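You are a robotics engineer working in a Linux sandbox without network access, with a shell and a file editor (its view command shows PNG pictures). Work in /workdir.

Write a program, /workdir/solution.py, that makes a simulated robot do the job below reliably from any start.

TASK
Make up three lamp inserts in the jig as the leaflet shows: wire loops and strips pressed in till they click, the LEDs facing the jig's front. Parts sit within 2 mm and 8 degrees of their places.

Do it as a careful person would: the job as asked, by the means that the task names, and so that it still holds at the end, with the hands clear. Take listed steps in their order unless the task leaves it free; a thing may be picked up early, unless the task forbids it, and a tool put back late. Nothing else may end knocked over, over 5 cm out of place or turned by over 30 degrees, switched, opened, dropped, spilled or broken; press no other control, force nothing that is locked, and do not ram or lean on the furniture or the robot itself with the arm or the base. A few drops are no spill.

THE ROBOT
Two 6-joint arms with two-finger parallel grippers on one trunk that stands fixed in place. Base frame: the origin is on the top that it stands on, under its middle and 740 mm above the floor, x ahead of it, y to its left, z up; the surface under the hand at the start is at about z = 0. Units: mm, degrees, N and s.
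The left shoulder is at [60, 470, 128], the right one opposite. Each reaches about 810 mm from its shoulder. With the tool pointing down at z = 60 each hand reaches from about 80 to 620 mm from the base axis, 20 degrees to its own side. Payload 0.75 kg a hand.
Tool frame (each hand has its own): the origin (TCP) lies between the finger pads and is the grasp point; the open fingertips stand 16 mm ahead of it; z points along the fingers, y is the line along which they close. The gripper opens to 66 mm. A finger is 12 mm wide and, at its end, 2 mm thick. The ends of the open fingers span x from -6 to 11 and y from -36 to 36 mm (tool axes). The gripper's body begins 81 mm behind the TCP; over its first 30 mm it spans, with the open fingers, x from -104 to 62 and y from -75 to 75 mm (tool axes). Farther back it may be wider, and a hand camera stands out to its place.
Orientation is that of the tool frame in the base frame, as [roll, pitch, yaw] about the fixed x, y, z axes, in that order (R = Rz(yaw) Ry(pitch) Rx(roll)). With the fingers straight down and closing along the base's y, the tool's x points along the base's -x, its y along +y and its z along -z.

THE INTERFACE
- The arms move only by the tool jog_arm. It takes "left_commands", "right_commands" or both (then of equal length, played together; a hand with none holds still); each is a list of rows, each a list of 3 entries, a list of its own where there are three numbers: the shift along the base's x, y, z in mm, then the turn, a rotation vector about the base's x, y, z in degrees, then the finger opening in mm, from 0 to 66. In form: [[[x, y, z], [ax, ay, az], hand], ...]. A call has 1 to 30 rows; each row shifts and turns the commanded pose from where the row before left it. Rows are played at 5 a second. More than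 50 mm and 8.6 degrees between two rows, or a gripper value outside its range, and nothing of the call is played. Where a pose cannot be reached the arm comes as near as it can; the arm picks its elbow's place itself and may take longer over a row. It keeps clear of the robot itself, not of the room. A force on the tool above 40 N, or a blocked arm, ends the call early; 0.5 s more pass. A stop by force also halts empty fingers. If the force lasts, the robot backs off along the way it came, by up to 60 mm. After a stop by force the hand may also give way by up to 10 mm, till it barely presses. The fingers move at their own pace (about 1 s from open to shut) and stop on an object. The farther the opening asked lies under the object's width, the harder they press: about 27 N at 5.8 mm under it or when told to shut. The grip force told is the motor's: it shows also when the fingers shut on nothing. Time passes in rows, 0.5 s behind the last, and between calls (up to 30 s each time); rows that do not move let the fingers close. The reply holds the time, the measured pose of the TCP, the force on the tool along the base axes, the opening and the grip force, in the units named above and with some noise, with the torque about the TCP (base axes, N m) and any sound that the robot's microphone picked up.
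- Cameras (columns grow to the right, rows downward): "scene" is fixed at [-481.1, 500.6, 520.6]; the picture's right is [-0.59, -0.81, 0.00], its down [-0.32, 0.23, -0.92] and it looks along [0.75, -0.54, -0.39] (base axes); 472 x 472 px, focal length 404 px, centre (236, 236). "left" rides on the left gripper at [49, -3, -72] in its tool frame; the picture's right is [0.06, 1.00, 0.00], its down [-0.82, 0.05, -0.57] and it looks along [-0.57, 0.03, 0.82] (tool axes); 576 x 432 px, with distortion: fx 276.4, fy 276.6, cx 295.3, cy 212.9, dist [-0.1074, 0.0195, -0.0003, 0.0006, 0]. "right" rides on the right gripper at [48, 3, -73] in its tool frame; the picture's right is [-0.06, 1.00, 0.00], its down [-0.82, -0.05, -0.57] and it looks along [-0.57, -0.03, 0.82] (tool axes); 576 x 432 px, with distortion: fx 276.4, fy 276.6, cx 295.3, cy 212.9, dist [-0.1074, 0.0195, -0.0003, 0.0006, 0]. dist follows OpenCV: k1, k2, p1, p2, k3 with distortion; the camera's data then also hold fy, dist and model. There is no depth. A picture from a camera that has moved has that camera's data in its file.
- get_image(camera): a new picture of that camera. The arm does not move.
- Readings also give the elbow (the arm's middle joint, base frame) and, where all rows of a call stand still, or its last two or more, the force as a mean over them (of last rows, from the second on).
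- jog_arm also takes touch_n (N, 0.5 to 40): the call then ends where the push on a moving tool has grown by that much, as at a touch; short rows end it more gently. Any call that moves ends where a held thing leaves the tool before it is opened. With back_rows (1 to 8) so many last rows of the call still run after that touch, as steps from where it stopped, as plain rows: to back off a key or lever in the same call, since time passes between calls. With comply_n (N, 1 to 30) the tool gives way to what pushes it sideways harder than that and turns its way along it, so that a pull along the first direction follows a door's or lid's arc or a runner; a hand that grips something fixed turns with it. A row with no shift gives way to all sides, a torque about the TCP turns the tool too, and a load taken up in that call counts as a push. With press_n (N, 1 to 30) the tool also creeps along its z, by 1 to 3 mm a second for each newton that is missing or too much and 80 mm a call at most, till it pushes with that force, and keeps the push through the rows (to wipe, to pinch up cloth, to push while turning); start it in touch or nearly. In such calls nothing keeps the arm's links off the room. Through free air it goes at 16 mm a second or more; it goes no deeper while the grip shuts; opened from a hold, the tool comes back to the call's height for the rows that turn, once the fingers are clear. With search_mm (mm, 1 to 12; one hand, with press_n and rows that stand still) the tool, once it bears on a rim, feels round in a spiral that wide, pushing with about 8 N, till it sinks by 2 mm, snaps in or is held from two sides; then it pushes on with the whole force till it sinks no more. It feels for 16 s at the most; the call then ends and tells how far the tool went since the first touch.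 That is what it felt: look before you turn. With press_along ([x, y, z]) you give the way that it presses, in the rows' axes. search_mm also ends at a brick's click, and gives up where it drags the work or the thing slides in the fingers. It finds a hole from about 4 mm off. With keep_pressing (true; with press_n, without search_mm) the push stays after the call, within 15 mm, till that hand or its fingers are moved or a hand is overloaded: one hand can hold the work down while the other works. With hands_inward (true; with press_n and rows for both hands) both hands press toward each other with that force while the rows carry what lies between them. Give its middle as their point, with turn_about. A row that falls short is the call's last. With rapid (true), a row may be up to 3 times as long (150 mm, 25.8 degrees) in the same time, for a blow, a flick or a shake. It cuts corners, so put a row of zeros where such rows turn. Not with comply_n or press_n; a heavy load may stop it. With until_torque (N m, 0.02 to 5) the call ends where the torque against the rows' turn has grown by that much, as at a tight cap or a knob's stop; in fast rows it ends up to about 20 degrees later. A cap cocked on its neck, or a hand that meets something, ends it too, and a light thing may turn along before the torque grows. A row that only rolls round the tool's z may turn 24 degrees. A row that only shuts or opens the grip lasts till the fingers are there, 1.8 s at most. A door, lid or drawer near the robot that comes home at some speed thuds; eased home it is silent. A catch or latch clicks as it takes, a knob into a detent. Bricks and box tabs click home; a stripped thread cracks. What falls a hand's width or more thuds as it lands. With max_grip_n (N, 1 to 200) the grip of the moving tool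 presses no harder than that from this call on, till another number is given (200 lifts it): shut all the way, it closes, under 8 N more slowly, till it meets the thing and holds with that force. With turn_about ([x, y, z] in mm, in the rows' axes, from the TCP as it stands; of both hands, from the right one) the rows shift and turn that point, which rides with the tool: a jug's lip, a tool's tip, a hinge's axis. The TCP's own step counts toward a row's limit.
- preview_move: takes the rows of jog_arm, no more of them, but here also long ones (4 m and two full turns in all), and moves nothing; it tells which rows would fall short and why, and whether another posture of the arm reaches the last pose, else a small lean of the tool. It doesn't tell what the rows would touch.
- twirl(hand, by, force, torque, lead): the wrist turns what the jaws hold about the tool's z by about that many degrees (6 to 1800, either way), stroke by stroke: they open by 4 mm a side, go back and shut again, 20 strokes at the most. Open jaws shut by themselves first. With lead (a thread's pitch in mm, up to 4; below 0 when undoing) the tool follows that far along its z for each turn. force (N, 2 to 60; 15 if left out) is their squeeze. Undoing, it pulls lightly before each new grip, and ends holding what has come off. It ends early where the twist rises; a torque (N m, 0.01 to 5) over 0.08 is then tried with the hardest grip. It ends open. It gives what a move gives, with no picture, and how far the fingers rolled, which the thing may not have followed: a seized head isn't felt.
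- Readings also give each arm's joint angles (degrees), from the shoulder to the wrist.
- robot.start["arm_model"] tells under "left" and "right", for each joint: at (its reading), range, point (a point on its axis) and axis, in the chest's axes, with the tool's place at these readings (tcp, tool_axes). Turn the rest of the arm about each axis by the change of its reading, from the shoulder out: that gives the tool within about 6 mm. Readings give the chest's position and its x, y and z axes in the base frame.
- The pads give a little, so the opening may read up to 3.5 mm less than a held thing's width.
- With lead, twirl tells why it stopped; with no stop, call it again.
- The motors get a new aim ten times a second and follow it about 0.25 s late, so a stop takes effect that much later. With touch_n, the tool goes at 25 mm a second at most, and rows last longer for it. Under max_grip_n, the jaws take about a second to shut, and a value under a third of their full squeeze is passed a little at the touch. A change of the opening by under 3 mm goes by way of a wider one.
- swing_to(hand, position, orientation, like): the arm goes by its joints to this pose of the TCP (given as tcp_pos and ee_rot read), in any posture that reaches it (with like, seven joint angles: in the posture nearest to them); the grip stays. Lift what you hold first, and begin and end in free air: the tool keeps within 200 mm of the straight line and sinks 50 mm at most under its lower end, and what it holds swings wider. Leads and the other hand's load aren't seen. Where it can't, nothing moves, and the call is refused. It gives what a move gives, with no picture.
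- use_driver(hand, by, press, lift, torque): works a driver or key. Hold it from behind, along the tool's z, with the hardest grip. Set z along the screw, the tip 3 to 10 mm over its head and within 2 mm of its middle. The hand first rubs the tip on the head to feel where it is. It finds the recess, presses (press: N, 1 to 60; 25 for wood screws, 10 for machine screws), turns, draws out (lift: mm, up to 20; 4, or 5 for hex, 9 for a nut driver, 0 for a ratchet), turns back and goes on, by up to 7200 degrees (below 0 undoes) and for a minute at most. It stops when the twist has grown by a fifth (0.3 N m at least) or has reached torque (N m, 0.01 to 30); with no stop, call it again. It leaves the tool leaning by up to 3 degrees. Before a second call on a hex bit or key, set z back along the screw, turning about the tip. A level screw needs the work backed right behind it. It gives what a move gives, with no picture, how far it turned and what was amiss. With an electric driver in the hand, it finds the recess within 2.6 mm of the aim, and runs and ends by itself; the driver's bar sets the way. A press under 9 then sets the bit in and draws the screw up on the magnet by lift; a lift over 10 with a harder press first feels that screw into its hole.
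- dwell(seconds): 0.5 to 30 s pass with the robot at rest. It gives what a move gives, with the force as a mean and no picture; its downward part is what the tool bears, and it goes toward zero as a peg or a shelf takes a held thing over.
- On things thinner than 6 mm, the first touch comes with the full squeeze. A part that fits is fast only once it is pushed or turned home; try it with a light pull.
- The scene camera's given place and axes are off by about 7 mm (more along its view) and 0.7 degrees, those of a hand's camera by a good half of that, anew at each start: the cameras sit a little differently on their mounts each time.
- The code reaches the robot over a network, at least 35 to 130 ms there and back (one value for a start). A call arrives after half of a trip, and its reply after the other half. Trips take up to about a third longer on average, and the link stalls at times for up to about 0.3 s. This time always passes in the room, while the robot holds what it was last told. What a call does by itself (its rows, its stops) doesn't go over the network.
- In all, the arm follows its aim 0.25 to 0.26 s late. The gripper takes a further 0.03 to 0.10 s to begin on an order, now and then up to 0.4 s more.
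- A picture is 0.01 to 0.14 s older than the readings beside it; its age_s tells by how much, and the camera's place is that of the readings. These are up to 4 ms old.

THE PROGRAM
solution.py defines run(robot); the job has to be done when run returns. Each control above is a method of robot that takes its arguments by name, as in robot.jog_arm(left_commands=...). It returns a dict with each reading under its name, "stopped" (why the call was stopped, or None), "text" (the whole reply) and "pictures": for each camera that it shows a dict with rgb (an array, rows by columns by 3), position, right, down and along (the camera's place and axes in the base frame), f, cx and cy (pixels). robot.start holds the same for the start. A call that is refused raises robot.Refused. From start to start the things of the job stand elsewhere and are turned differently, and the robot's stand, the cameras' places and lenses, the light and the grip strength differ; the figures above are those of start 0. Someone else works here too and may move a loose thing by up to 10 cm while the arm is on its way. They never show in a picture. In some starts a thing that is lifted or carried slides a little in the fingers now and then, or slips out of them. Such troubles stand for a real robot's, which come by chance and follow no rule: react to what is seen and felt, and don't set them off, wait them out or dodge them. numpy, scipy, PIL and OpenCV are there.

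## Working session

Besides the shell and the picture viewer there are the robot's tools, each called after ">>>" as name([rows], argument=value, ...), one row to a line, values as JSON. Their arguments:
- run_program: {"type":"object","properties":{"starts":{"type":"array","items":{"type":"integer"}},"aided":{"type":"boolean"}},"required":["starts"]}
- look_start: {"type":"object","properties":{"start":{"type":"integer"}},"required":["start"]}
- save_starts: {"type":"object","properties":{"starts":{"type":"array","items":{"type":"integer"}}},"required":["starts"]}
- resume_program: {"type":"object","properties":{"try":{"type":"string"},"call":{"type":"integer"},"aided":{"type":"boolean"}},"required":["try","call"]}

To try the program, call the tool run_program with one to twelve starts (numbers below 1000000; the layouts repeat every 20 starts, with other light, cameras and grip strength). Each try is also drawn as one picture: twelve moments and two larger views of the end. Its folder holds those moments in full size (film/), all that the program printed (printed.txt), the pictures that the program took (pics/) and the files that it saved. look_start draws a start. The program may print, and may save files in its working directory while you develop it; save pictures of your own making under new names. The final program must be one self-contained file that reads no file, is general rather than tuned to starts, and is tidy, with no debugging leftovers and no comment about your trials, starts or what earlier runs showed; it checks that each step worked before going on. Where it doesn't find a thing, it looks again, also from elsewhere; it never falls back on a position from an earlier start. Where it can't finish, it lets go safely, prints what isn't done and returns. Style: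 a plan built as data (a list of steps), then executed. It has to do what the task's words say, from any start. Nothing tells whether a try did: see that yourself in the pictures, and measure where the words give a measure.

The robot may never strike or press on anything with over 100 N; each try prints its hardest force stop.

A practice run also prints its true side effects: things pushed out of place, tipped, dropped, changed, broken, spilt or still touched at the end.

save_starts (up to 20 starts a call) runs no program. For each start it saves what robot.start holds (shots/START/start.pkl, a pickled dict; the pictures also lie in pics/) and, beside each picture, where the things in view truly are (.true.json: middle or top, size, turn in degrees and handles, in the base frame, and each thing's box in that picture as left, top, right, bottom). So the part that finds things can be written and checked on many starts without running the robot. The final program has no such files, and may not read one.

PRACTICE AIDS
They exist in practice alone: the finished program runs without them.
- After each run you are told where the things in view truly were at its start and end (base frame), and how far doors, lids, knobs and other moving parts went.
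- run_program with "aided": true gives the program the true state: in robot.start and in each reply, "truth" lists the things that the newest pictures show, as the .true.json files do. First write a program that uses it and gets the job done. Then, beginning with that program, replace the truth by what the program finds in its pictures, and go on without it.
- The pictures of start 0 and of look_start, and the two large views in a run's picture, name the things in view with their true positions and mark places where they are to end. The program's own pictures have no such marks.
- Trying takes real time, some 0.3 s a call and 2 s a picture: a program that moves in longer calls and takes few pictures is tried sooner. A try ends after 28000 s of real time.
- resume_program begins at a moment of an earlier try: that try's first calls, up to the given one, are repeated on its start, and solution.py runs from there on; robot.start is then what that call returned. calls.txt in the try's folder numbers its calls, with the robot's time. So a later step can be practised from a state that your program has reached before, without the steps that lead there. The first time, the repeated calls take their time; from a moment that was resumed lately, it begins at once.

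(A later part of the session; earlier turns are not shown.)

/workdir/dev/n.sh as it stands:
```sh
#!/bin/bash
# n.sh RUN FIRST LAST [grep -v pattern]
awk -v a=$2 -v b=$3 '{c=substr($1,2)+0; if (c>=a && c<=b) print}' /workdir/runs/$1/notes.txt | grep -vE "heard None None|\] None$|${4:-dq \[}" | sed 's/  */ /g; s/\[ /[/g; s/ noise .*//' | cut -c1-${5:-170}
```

```bash
cd /workdir; dev/n.sh 054_start148 104 135 "dq \[|step|settled|see jig|press" 200; echo; dev/n.sh 055_start151 117 160 "dq \[|step|settled|see jig|press|see cap|see ring|doubt" 200; python3 - <<'E'
import cv2,numpy as np,glob,os
ims=[]
for run in ('054_start148','055_start151'):
    fs=sorted(glob.glob(f'/workdir/runs/{run}/pics/*_*t.png'))
    print([os.path.basename(f) for f in fs][:16])
    for f in fs[6:12]:
        im=cv2.resize(cv2.imread(f),(432,324)); cv2.putText(im,os.path.basename(f),(4,16),0,0.55,(0,255,255),1); ims.append(im)
cv2.imwrite('/workdir/view/a.png', np.vstack([np.hstack(ims[i:i + 3]) for i in range(0, len(ims), 3)]))
E
```

```text
[104] DROP from [296.73 -144.12 73.41] jig [320.88 101.33] rack [318.19 -173.47]
[106] TROUBLE dropped for practice
[106] == 4 back loop in the left ring wall 25
[107] vantage 280.00 62.00 5.83 40.00 180.00 12.00 [30.] [46.25 -35.49 143.84 16.07 33.51 155.88]
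[109] lying 0.86 [0, 0.83, 0.74, 0.84, 0.86, 0.83, 0.79, 0.75, 0.78, 0.83, 0.77, 0.82, 0.84] [0.7 0.71 -0. 289.71 -128.44 12.94]
[109] chosen loop 7.28 right [289.74 -128.26 12.94] 16.00 0.00
[111] see loop True 0.53 inn [3.53 1.74 -3.85 30.7 7.21 -3.2 ] prior [5.19 4.72 6.35 7.46 4.99 4.98]
[113] see loop True 0.49 inn [-8.22 -4.29 -5.92 5.09 0.15 4.99] prior [4.16 1.46 1.91 2.42 4.08 4.86]
[120] touch [0.46 -0.53 10.51] [-0.2, -0.7, 2.2]
[121] touch [3.38 -0.83 10.74] [-2.0, -1.9, 5.1]
[122] shut 9.40 21.30 [1.18 0.41 -4.95 -1.17 -1.23 -0.02]
[123] TROUBLE the fingers didn't get hold of the loop
[124] == 4 back loop in the left ring wall 66
[124] chosen loop 5.63 right [278.26 -135.68 14.41] 16.00 0.00
[126] see loop True 0.65 inn [-13.09 16.68 0.69 10.3 -0. 0.53] prior [4.89 5.32 5.49 2.72 4.02 6.13]
[128] see loop True 0.49 inn [-5.13 0.42 3.19 3.51 -2.91 0.78] prior [3.42 0.6 1.65 1.49 3.66 5.85]
[131] touch [2.01 -0.81 10.39] [0.3, -0.1, 2.7]
[132] touch [5.28 -1.33 10.52] [-1.2, -2.6, 2.8]
[133] shut 1.20 22.20 [-0.41 -0.94 -6.82 0.85 -0.3 -0.67]
[134] TROUBLE the fingers didn't get hold of the loop
[135] == 4 back loop in the left ring wall 82
[135] chosen loop 9.07 right [277.43 -135.74 15.07] 16.00 0.00

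[117] DROP from [337.52 72.67 64. ] jig [314.88 3.53] rack [315.8 -271.12]
[119] TROUBLE dropped for practice
[119] == 4 back loop in the left ring wall 26
[120] vantage 280.00 65.00 4.87 0.00 180.00 25.00 [30.] [-53.78 11.35 83.79 0. 84.87 6.22]
[122] lying 0.57 [0, -0.53, -0.97, -1.36, -0.67, -0.38, -0.9, -0.1, -0.35, 0.0, -1.0, -0.39, 0.57] [0.5 -0.87 0. 293.29 90.45 12.95]
[122] see loop rack True 0.80 inn [-0.85 -1.67 -0.81 -0.46 -0.06 0.29] prior [1.9 0.94 1.45 0.27 0.39 0.49]
[122] see loop False 0.00 inn [0. 0. 0. 0. 0. 0.] prior [2.21 2.11 2.16 6.01 10. 10.01]
[122] vantage 280.00 65.00 0.13 0.00 0.00 25.00 [30.] [-63.05 29.14 56.55 0. 94.31 -108.05]
[124] see loop rack False 0.00 inn [0. 0. 0. 0. 0. 0.] prior [1.65 0.68 1.66 0.23 0.41 0.45]
[124] see loop rack False 0.00 inn [0. 0. 0. 0. 0. 0.] prior [4.67 3.16 4.57 0.55 0.59 0.63]
[124] vantage 280.00 65.00 5.13 0.00 180.00 25.00 [30.] [-47.27 29.57 55.84 0. 94.6 102.73]
[126] lying 0.30 [0, -0.34, 0.05, -0.68, -0.76, 0.3, -0.9, 0.0, -0.09, -0.33, -0.8, -0.52, -1.37] [0.87 0.49 -0. 312.4 -21.76 12.95]
[126] see loop rack False 0.00 inn [0. 0. 0. 0. 0. 0.] prior [1.95 0.85 1.66 0.29 0.44 0.48]
[126] see loop rack False 0.00 inn [0. 0. 0. 0. 0. 0.] prior [5.11 3.13 4.61 0.55 0.63 0.66]
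[126] vantage 280.00 62.00 25.13 10.00 180.00 38.00 [30.] [-52.81 42.47 36.5 3.86 91.79 157.62]
[128] lying 0.94 [0, 0.94, 0.15, 0.13, 0.3, 0.24, 0.0, 0.15, -0.32, -0.13, 0.71, 0.13, -0.0] [0.24 -0.97 -0. 333.51 92.9 12.94]
[128] chosen loop 6.43 left [333.55 92.85 12.95] 16.00 0.00
[130] see loop True 0.70 inn [-6.7 1.37 -2.26 5.51 3.02 -7.06] prior [3.84 3.64 4.27 3.22 4.33 4.47]
[132] see loop True 0.74 inn [-3.45 -0.41 -1.64 0.07 2.06 -4.7 ] prior [1.92 0.62 0.8 1.17 2.42 3.12]
[140] touch [-4.47 0.09 11.07] [-2.4, 2.5, 14.7]
[141] touch [-4.5 0.15 11.31] [1.3, -2.1, 16.3]
[142] shut 0.00 25.70 [1.51 -0.08 2.97 0.37 -0.89 0.43]
[143] TROUBLE the fingers didn't get hold of the loop
[144] == 4 back loop in the left ring wall 128
[144] chosen loop 7.30 left [334.37 93.07 14.34] 16.00 0.00
[146] see loop True 0.46 inn [-1.23 0.65 0.44 3.66 0.09 -1.73] prior [4.74 5.33 5.39 2.49 2.99 4.85]
[149] see loop True 0.65 inn [-1.56 0.64 3.15 4.44 -1.08 -2.88] prior [3.24 0.56 1.3 1.48 2.78 4.58]
[153] TROUBLE something is in the left hand's way
[154] == 4 back loop in the left ring wall 142
[154] chosen loop inf left [334.49 92.88 13.88] 16.00 0.00
[154] TROUBLE no hand can take the loop there
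[154] == 4 back loop in the left ring wall 142
[154] chosen loop inf left [334.49 92.88 13.88] 16.00 0.00
[154] TROUBLE no hand can take the loop there
[154] == 5 front loop in the left ring wall 142
[154] chosen loop 11.80 left [334.49 92.88 13.88] 16.00 0.00
[156] see loop True 0.66 inn [-5.09 -0.19 3.93 1.2 -0.37 2.97] prior [5.87 6.06 6.04 1.52 2.89 4.5 ]
[158] see loop True 0.70 inn [-2.33 0.17 1.65 0.74 1.16 4.95] prior [2.51 0.5 1.17 1.01 2.49 3.9 ]
['116_left.png', '119_right.png', '121_right.png', '134_right.png', '137_right.png', '139_right.png', '154_right.png', '156_right.png', '166_right.png', '168_right.png', '178_right.png', '180_right.png', '191_right.png', '193_right.png', '202_right.png', '204_right.png']
['129_left.png', '131_right.png', '133_right.png', '147_left.png', '150_left.png', '153_left.png', '156_left.png', '159_left.png', '161_left.png', '176_left.png', '179_left.png', '187_left.png', '189_left.png', '204_left.png', '206_left.png', '214_left.png']
```

View /workdir/view/a.png

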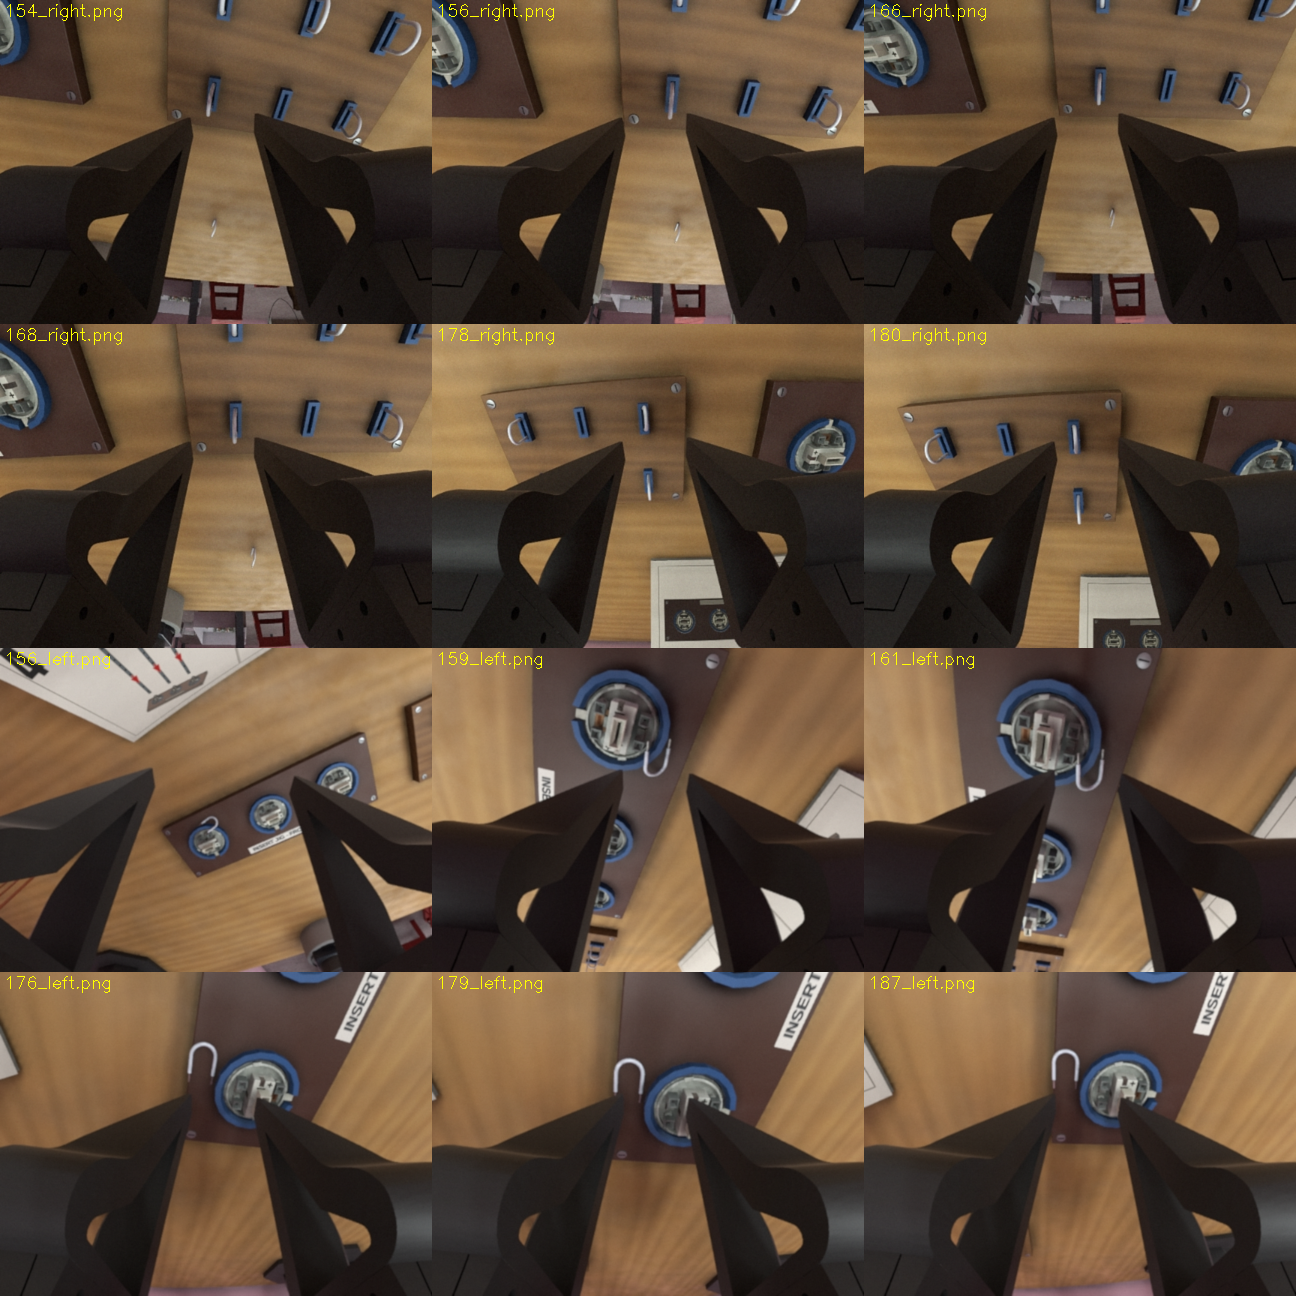

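```bash
cd /workdir; wc -l src/*; cat src/i_bench.py
```

```text
    61 src/a_math.py
    69 src/b_shapes_core.py
   111 src/b_shapes_parts.py
   243 src/c_vision.py
    57 src/d_kinematics.py
   154 src/e_room.py
    72 src/f_belief.py
   267 src/g_arm.py
   203 src/h_things.py
   394 src/i_bench.py
   169 src/j_grasps.py
   516 src/k_work.py
  2316 total


# ---------------------------------------------------------------- the bench as a whole

DOWN, HALF_TURN = np.diag([-1.0, 1.0, -1.0]), flat(0, 0, 0, 180)
ALOFT, TABLE = 350.0, box(-2000, 2000, -2000, 2000, -100, 0)
# side, bearing and distance from the shoulder, lean of the tool, and its roll
LOOKOUTS = [("left", -45, 380, 30, 150), ("left", -10, 260, 0, 45), ("left", -50, 320, 0, -45), ("left", -10, 260, 0, -15),
            ("right", 60, 330, 10, 0), ("right", 40, 260, 0, 0), ("right", 30, 380, 30, -150),
            ("left", -60, 340, 10, 0), ("left", 0, 260, 30, -150), ("left", -75, 300, 0, -90),
            ("right", 70, 380, 15, -150), ("left", -20, 400, 25, 90), ("left", -40, 260, 0, 120)]
# each fixture, what stands in it, where, and how loosely
FIXTURES = [(JIG, RING, RINGS, (0.2, 0.2, 0.1, 0.1, 0.1, 0.3)), (LOOP_RACK, LOOP, LOOP_HOLDERS, (0.5, 0.7, 0.1, 2, 4, 2)),
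            (STRIP_RACK, STRIP, STRIP_HOLDERS, (0.7, 0.4, 0.1, 1.6, 1, 2))]
NEXT_WORKPLACE = [box(-90, 400, -700, -190, 0, 110), box(110, 400, -700, -230, 0, 280)]
# how much the errors of the joints' readings change as an arm moves, and when it has gone astray
WANDER, ASTRAY = np.array([(0.5, 0.5, 0.7, 1.3, 1.3, 1.3), (0.2, 0.2, 0.25, 0.4, 0.4, 0.4)])
# how far a part may be from where it is taken to be: just pinched and sliding (the tool's axes), and in its seat
PINCHED, SLID, SEATED = np.array([(0.6, 0.15, 0.6, 0.6, 1.5, 0.6), (1.0, 0.05, 1.0, 0.2, 2.0, 0.2), (0.4, 0.4, 0.5, 1, 1, 2)])
# the ways in which a fallen cap comes to rest: flat, propped up on an edge, or on its tower
TUMBLED = [flat(0, 0, 0, yaw) @ pose(rotation=turn(turn(Z * way * 360 / ways) @ X * tilt)) @ pose(-4 * Z)
           for tilt, ways in ((0, 1), (20, 6), (135, 8), (160, 4)) for way in range(ways) for yaw in range(0, 360, 20)]
# the ways in which a loop lies flat, and how it may stand in its rack after a slip
FLAT, ASKEW = [flat(0, 0, 0.95, yaw) @ about(1, 90) @ pose(-12 * Z) for yaw in range(0, 360, 15)], (2, 2, 2, 6, 10, 10)
RESTS = {"left": (-10, 260, 0, 0), "right": (15, 260, 0, 0)}


def aloft(side, bearing, distance, lean, roll):
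    facing = turn(Z * bearing)
    return pose(SHOULDER[side] * [1, 1, 0] + facing @ (distance, 0, ALOFT), facing @ turn(Y * -lean) @ DOWN @ turn(Z * roll))


class Bench:
    """The two arms and all that is known of the things around them.

    The things' boxes are generous; `daring` is how much of that may be given up where there is no other way.
    """

    def __init__(self, robot):
        self.belief, self.sounds, adrift = Belief(), [], set(SHOULDER)
        self.arms = {side: Arm(robot, self.belief, self.sounds, adrift, side) for side in SHOULDER}
        self.things, self.photos, self.lost, self.surveyed, self.daring, self.searches = [], [], [], False, 0, 0
        self.walls = [box(-900, 900, 595, 900, 0, 900)]
        self.unknown = [box(240, 900, -900, 900, 30, 305), box(-900, 900, -900, 900, 30, 100)]

    def all(self, *kinds):
        return [thing for thing in self.things if thing.kind in kinds]

    def add(self, kind, local, sigmas, parent=None):
        self.things.append(Thing(kind, self.belief, local, sigmas, parent))
        return self.things[-1]

    def loose(self, kind):
        """The parts of a kind that lie on the table or stand in their rack."""
        return [part for part in self.all(kind) if part.parent is None or part.stands_in(LOOP_RACK, STRIP_RACK)]

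    def inside(self, holder):
        return [thing for thing in self.things if holder and thing.parent is holder]

    def forget(self, part):
        self.lost.append((part.kind, part.at[:3, 3] * [1, 1, 0]))
        self.things = [thing for thing in self.things if part not in (thing, thing.parent)]

    def held(self, arm):
        return next(iter(self.inside(arm.pinch)), None)

    def loaded(self):
        return [arm for arm in self.arms.values() if self.held(arm)]

    # ---- moving

    def other(self, arm):
        return next(each for each in self.arms.values() if each is not arm)

    def obstacles(self, without=()):
        """The boxes of all that stands still."""
        boxes = [placed(thing.at, thing.kind.boxes) for thing in self.things if thing not in without]
        for each in boxes:
            each[:, 3, :2] -= self.daring
        return np.concatenate([ROBOT_BOXES, self.walls + self.unknown, *boxes])

    def room(self, arm, others=None):
        """What an arm has to keep clear of, with the other arm where it is or in each of some postures."""
        other, held = self.other(arm), self.held(arm)
        frames = links(other.side, np.reshape(other.joints if others is None else others, (-1, 6)))
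        boxes = [placed(frames[n], parts).reshape(-1, 4, 4) for n, parts in {**ARM_BOXES, 5: self.hand(other)}.items()]
        return Room(arm.side, np.concatenate([self.obstacles([held, *self.inside(held)]), [TABLE], *boxes]), self.hand(arm))

    def hand(self, arm):
        held = self.held(arm)
        return [*hand_boxes(arm.opening), *(placed(inv(arm.at) @ held.at, held.kind.boxes) if held else ())]

    def make_room(self, arm, *tools):
        """Parks the other arm if it is near any of these poses of an arm."""
        postures = inverse(arm.side, np.array(tools))
        if (self.room(arm).clearance(postures) < np.minimum(self.room(arm, []).clearance(postures), 20)).any():
            self.park(self.other(arm))

    def reach(self, arm, tool):
        """Takes the tool to a pose by a free way. Tells whether there is one."""
        room, goal = self.room(arm), inverse(arm.side, tool)
        path = room.route(arm.joints, goal) if room.clearance(goal)[0] >= 0 else None
        if path is not None:
            arm.follow(path)
        return path is not None

    def travel(self, arm, tool):
        if not self.reach(arm, tool):
            self.park(self.other(arm))
            if not self.reach(arm, tool):
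                raise Cramped(f"the {arm.side} arm has no free way")

    def rise(self, arm):
        """Takes a hand straight up over all that stands on the bench, leaning it outward as far as that takes."""
        here, across = arm.at, turn(Z * arm.joints[0]) @ Y
        tools = [pose((*here[:2, 3], max(here[2, 3], ALOFT)), turn(-across * lean) @ here[:3, :3]) for lean in range(0, 60, 10)]
        arm.follow([arm.joints, max(inverse(arm.side, np.array(tools)), key=lambda goal: min(in_range(goal), 12))], 0.7)

    def look_out(self, side, *lookout):
        self.travel(self.arms[side], aloft(side, *lookout))
        return self.arms[side].photo()

    def park(self, arm):
        rest = aloft(arm.side, *RESTS[arm.side])
        if np.abs(inverse(arm.side, rest) - arm.joints).max() > 8:
            self.reach(arm, rest)

    def vantage(self, arm, place, height, bearing, distances, others=None):
        """A pose from which a free hand's camera sees a place, or None.

        It looks from about `height` degrees over the place and `bearing` degrees to either side of its x axis.
        """
        heading, lean, roll, aside, distance = np.array(list(itertools.product(
            range(0, 360, 15), range(0, 81, 10), (0, 180), (12, 25, 38), distances)), float).T
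        tools = about(2, heading) @ about(1, -lean) @ pose(rotation=DOWN) @ about(2, roll)
        sights = (tools @ about(1, -aside))[:, :3, 2]
        tools[:, :3, 3] = place[:3, 3] - sights * distance[:, None] - tools[:, :3, :3] @ arm.camera.local[:3, 3]
        joints, seen = inverse(arm.side, tools), -sights @ place[:3, :3]
        over = np.degrees(np.arcsin(np.clip(seen[:, 2], -1, 1))) - height
        beside = np.degrees(np.abs(np.arctan2(seen[:, 1], seen[:, 0]))) - bearing
        cost = distance / 40 + np.square(over / 12) + np.square(beside / 20) + np.linalg.norm(joints - arm.joints, axis=1) / 150
        likely = np.flatnonzero((in_range(joints) > 5) & (np.abs(over - 3) < 20) & (np.abs(beside) < 51))
        gap = self.room(arm, others).clearance(joints[likely])
        if not (gap > 18).any():
            return None
        best = likely[np.argmin(np.where(gap > 18, cost[likely] - gap / 8, np.inf))]
        DEBUG(1, "vantage", distance[best], over[best] + height, beside[best] + bearing, lean[best], roll[best], aside[best], gap[likely == best], joints[best])
        return tools[best]

    def outlooks(self, place):
        """Photos of the table round a place, from ever new sides."""
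        for arm in self.arms.values():
            arm.opening = arm.opening if self.held(arm) else WIDE
        arms = sorted(self.arms.values(), key=lambda arm: norm(place - SHOULDER[arm.side]))
        self.park(arms[1])
        toward = SHOULDER[arms[0].side] - place
        sides = np.degrees(np.arctan2(toward[1], toward[0])) + np.array([0, 100, -100, 180]) + 70 * self.searches
        self.searches += 1
        plans = [(arm, flat(*place, yaw)) for arm in arms for yaw in sides] + [(self.arms[each[0]], each) for each in LOOKOUTS]
        for arm, aim in plans:
            tool = aloft(*aim) if isinstance(aim, tuple) else self.vantage(arm, aim, 65, 0, (280, 340, 400))
            if tool is not None and self.reach(arm, tool):
                self.look(arm, *self.all(JIG))
                yield self.photo

    # ---- seeing

    def scenery(self, photo, shape, at, without=()):
        """The other things that show near a shape, with their poses in the camera's frame."""
        def bounds(points):
            pixels = photo.pixels(points)
            return pixels.min(0), pixels.max(0)

        (low, high), camera, bodies = bounds(apply(at, shape.corners)), inv(photo.at), []
        for thing in self.things:
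            if thing not in without and thing.kind is not LEAFLET:
                there = camera @ thing.at
                points = apply(there, thing.kind.shape.corners)
                first, last = bounds(points)
                if points[:, 2].max() > 20 and (first < high + 8).all() and (last > low - 8).all():
                    bodies.append((thing.kind.shape, there))
        return bodies

    def match_thing(self, photo, thing, stricter=0.0):
        """Matches a thing, with all that is fixed to it, where it is expected. A better match may be a greater surprise."""
        fixed = [part for part in self.inside(thing) if part.kind is RING or part.kind is LOOP and part.home]
        shape = Shape(thing.kind.shape.height).join(thing.kind.shape, np.eye(4))
        for part in fixed:
            shape.join(part.kind.shape, part.nominal)
        other = self.other(photo.arm)
        loads = [part for part in map(self.held, self.loaded()) if part is not thing]
        photo.hide([(finger_shape(other.width), other.at), *((part.kind.shape, part.at) for part in loads)])
        guess, doubt = self.belief.expect(photo, thing)
        around = self.scenery(photo, shape, guess, [thing, *thing.ground, *fixed, *loads])
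        found = locate(photo, shape, guess, doubt, around, 0.2 if np.trace(doubt[:3, :3]) > 4 else 0.08)
        gate = np.interp(found.score - thing.kind.least, (0, 0.35), (10, 45))
        clear = found.score > thing.kind.least + stricter and found.gain > 0.15
        good = clear and self.belief.learn(photo, thing, found.at, noise_of(photo, found, thing.kind), gate)
        DEBUG(3, "measure", photo, thing, guess, doubt, found, good)
        from_above = inv(found.at)[2, 3] > 0.6 * norm(found.at[:3, 3])
        if good and thing.kind is CAP and from_above and thing.sureness < 0.1 and not thing.stands_in(RING):
            from_behind = locate(photo, shape, found.at @ HALF_TURN, spread(*[0.3] * 5, 2), around)
            self.check_front(thing, found.score - from_behind.score)
        return good

    @staticmethod
    def check_front(cap, evidence):
        """A cap looks much the same from behind, so each look from above adds to the evidence for its tab's side."""
        cap.sureness += evidence
        DEBUG(1, "front", evidence, cap.sureness)
        if cap.sureness < -0.03:
            cap.put(cap.local @ HALF_TURN, SEATED, cap.parent)
            cap.sureness = 0.0
            raise Trouble("the cap's tab is on its other side")

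    def measure(self, photo, thing):
        """Learns where a thing is from a photo, searching farther if it isn't where expected. Tells whether it was seen."""
        if self.match_thing(photo, thing):
            return True
        doubt = self.belief.doubt.copy()
        self.belief.loosen(photo.arm.depends[:6], ASTRAY)
        if thing.parent in [arm.pinch for arm in self.arms.values()]:
            self.belief.loosen(thing.parent.index, SLID * 3)
        elif thing.kind in (CAP, LOOP, STRIP):
            self.belief.loosen(thing.index, SEATED * 3)
        if self.match_thing(photo, thing, 0.2):
            return True
        self.belief.doubt = doubt
        return False

    def look(self, arm, *things):
        """Takes a photo and measures these things in it. Tells for each whether it was there."""
        self.photo = arm.photo()
        for each in self.arms.values():
            gone, each.last_look = np.abs(each.read - each.last_look), each.read
            self.belief.loosen(each.depends[:6], 0.02 + 0.015 * np.sqrt(gone) + 0.003 * norm(gone) * WANDER)
        return [self.measure(self.photo, thing) for thing in things]

    def distrust(self, times):
        """Doubts what has been learnt about the arms and their loads, so that a wrong belief doesn't last."""
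        for arm in self.arms.values():
            self.belief.loosen(arm.depends[:6], ASTRAY * times)
            self.belief.loosen(arm.pinch.index, SLID * times)

    def calibrate_mount(self, arm, photos):
        found = fit_fingers(photos, photos[0].width, inv(arm.camera.local))
        if found is None or not self.belief.learn(arm.camera, arm, found, spread(0.3, 0.1, 0.35, 0.15, 0.25, 0.15)):
            raise Trouble(f"the {arm.side} camera doesn't show its fingers")
        for photo in photos:
            photo.hide()

    def find_fixture(self, kind, parts, seats, sigmas):
        """Looks for a fixture in the photos, and adds it with the parts that stand in it."""
        yaws, whole = np.arange(-40, 41, 4), Shape().join(kind.shape, np.eye(4))
        for seat in seats if parts is RING else ():
            whole.join(parts.shape, seat)

        def seek(photo, guess, doubt):
            return locate(photo, whole, guess, doubt, [(parts.shape, guess @ seat) for seat in seats if parts is not RING])

        hints = [(score, at, photo) for photo in self.photos
                 for score, at in peaks(votes(photo, kind, yaws), yaws, kind.height, 2)]
        tried = [(score, seek(photo, inv(photo.at) @ at, spread(4, 4, 8, 1.2, 1.2, 2)), at, photo)
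                 for score, at, photo in sorted(hints, key=lambda hint: -hint[0])[:4]]
        score, found, at, photo = max(tried, key=lambda each: each[0] * each[1].score)
        DEBUG(1, kind.name, [(round(t[0], 2), round(t[1].score, 2), t[2][:2, 3]) for t in tried])
        if score < 0.2 or found.score < 0.25:
            return
        fixture = self.add(kind, at, STANDING)
        for seat in seats:
            self.add(parts, seat, sigmas, fixture)
        self.belief.learn(photo, fixture, found.at, noise_of(photo, found, kind))
        for other in self.photos:
            if other is not photo and extent(other, whole, inv(other.at) @ fixture.at)[1] > 0.55:
                found = seek(other, *self.belief.expect(other, fixture))
                if found.score > 0.3:
                    self.belief.learn(other, fixture, found.at, noise_of(other, found, kind))

    def find_leaflet(self):
        yaws = np.arange(-36, 37, 2)
        score, at = peaks(sum(votes(photo, LEAFLET, yaws) for photo in self.photos), yaws, 0, 1)[0]
        DEBUG(1, "leaflet", score)
        if score > 0.6:
            self.add(LEAFLET, at, STANDING)

    def find_walls(self):
        """Takes all that lies beyond the table's far and left edges for walls."""
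        wood = np.array([layer(photo, "wood", 0) for photo in self.photos])
        seen, wooden = (~np.isnan(wood)).sum(0), np.nansum(wood, 0)
        xs, ys = GRID[:, 0, 0], GRID[0, :, 1]

        def edge(places, seen, wooden):
            return places[(wooden > 0.45 * seen) & (wooden > 12)].max(initial=595)

        left = edge(ys, seen[xs > 150][:100].sum(0), wooden[xs > 150][:100].sum(0))
        far = edge(xs, seen[:, (ys > 330) & (ys < left)].sum(1), wooden[:, (ys > 330) & (ys < left)].sum(1))
        self.walls = [box(-900, 1200, left + 4, 1200, 0, 900), box(far + 4, 1200, -1200, 1200, 0, 900)]

    def recognise_cap(self, photo, near):
        """Matches a cap that stands near a place, whichever way it is turned."""
        guesses, around = self.likely_poses(photo, near, [flat(0, 0, 0, yaw) for yaw in range(0, 360, 15)], 9, 40)
        return max((locate(photo, CAP.shape, guess, spread(0.5, 0.5, 0.5, 0.5, 0.5, 4), around)
                    for guess in (*guesses[:2], guesses[0] @ HALF_TURN)), key=lambda found: found.score)

    def recognise_fallen_cap(self, photo, near):
        """Matches a cap that shows at a place on the table, however it lies and whatever it lies on."""
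        guesses, around = self.likely_poses(photo, along_sight(photo.at[:3, 3], near, 14), TUMBLED, 16, 32)
        fine = max(1.0, extent(photo, CAP.shape, guesses[0])[0] / 120)
        return max((match(photo, CAP.shape, guess, spread(5, 5, 5, 10, 10, 10), (2 * fine, fine), around, guess, 12)
                    for guess in (*guesses[:6], guesses[0] @ HALF_TURN)), key=lambda found: found.gain)

    def likely_poses(self, photo, near, poses, reach, pixels):
        """Slides a cap in each of these poses about a place, drawn that large. Gives them best first, and the scenery."""
        there = inv(photo.at) @ pose(near)
        around, shrink = self.scenery(photo, CAP.shape, there), max(1.0, extent(photo, CAP.shape, there)[0] / pixels)
        slid = [slide(photo, CAP.shape, there @ each, reach * photo.f / norm(there[:3, 3]), shrink, around) for each in poses]
        return [at for at, _ in sorted(slid, key=lambda each: -each[1])], around

    def find_caps(self, photos, fallen=False):
        """Adds the caps that show in these photos and aren't known yet; fallen ones may lie on a fixture, or upside down."""
        free = ~covered(self.obstacles(self.all(JIG, LOOP_RACK, STRIP_RACK) if fallen else ()), 8)
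        hints = [(score, at[:3, 3], photo) for photo in photos
                 for score, at in peaks(votes(photo, CAP, [0]) * free, [0], 0, 4)]
        hints.sort(key=lambda hint: norm(hint[1] - hint[2].at[:3, 3]) / max(hint[0], 0.01))
        for score, near, photo in hints:
            if score > 0.35 and len(self.all(CAP)) < 3 and all(norm((cap.at[:3, 3] - near)[:2]) > 35 for cap in self.all(CAP)):
                found = (self.recognise_fallen_cap if fallen else self.recognise_cap)(photo, near)
                at = photo.at @ found.at
                DEBUG(1, "cap", round(score, 2), round(found.score, 2), round(found.gain, 2), at[:3, 3], at[:3, 2], yaw_of(at))
                if min(found.score, found.gain + 0.08) > 0.68:
                    standing = not fallen or at[2, 2] > 0.99 and at[2, 3] < 7
                    cap = self.add(CAP, flat(*at[:2, 3], 0, yaw_of(at)), STANDING) if standing else self.add(CAP, at, LYING)
                    self.belief.learn(photo, cap, found.at, noise_of(photo, found, CAP))

    def vacant(self, kind):
        """The rack for a kind of part, and its slots to which no known part belongs."""
        rack, slots = next((self.all(rack)[0], slots) for rack, parts, slots, _ in FIXTURES if parts is kind)
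        return rack, [slot for slot in slots if not any(np.allclose(part.slot, slot) for part in self.all(kind))]

    def find_in_rack(self, photo, kind):
        """Adds a part that has stayed in its rack, or fallen back into it."""
        rack, slots = self.vacant(kind)
        for slot in slots if slots and self.measure(photo, rack) else ():
            if not self.match_thing(photo, self.add(kind, slot, ASKEW, rack), 0.25):
                self.things.pop()

    def find_lying_loop(self, photo, place):
        """Adds a loop that lies near a place, on the table or on a fixture's board."""
        photo.hide([(part.kind.shape, part.at) for part in self.all(CAP, LOOP)])
        spots = [inv(photo.at) @ pose(place + (x, y, 6)) for x, y in itertools.product(range(-150, 151, 50), repeat=2)]
        slid = [slide(photo, LOOP.shape, spot @ each, 28 * photo.f / spot[2, 3], 1.0)
                for spot in spots if extent(photo, LOOP.shape, spot)[1] for each in FLAT]
        boards = {each: covered(placed(each.at, each.kind.boxes), 0) for each in self.all(JIG, LOOP_RACK, STRIP_RACK)}
        tried = [(0, None, None, None)]
        for at in [photo.at @ at for at, _ in sorted(slid, key=lambda each: -each[1])[:12]]:
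            middle = apply(at, 12 * Z)
            ground = [each for each, board in boards.items() if board[cell_at(middle)]]
            at = pose(along_sight(photo.at[:3, 3], middle, 0.95 + BOARD_TOP * len(ground)) - middle) @ at
            guess = inv(photo.at) @ at
            found = match(photo, LOOP.shape, guess, spread(0.4, 2, 2, 8, 5, 5), (1.0,), self.scenery(photo, LOOP.shape, guess), guess)
            tried.append((min(found.score, found.gain), found, at, ground))
        score, found, at, ground = max(tried, key=lambda each: each[0])
        DEBUG(1, "lying", score, [round(each[0], 2) for each in tried], found and (photo.at @ found.at)[:3, 2:].T.ravel())
        if score > 0.65:
            slot, loop = self.vacant(LOOP)[1][0], self.add(LOOP, at, (2, 10, 10, 8, 5, 5))
            loop.slot, loop.ground = slot, ground
            self.belief.learn(photo, loop, found.at, noise_of(photo, found, LOOP))

    def survey(self):
        """Looks over the bench from one lookout after another, until all that the job needs is found."""
        for arm in self.arms.values():
            arm.steady()
            self.rise(arm)
        for lookout in LOOKOUTS[:7]:
            self.photos.append(self.look_out(*lookout))
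        for arm in self.arms.values():
            self.calibrate_mount(arm, [photo for photo in self.photos if photo.arm is arm])
        fresh = self.photos
        for lookout in [*LOOKOUTS[7:], None]:
            for fixture in FIXTURES:
                if not self.all(fixture[0]):
                    self.find_fixture(*fixture)
            if not self.all(LEAFLET):
                self.find_leaflet()
            self.find_walls()
            self.find_caps(fresh)
            missing = [kind.name for kind in (JIG, LOOP_RACK, STRIP_RACK, LEAFLET) if not self.all(kind)]
            if lookout is None or len(self.all(CAP)) == 3 and not missing:
                break
            fresh = [self.look_out(*lookout)]
            self.photos = self.photos + fresh
        if missing:
            raise Trouble("not found: " + ", ".join(missing))
        self.unknown, self.surveyed = list(placed(self.all(LOOP_RACK)[0].at, NEXT_WORKPLACE)), True
```

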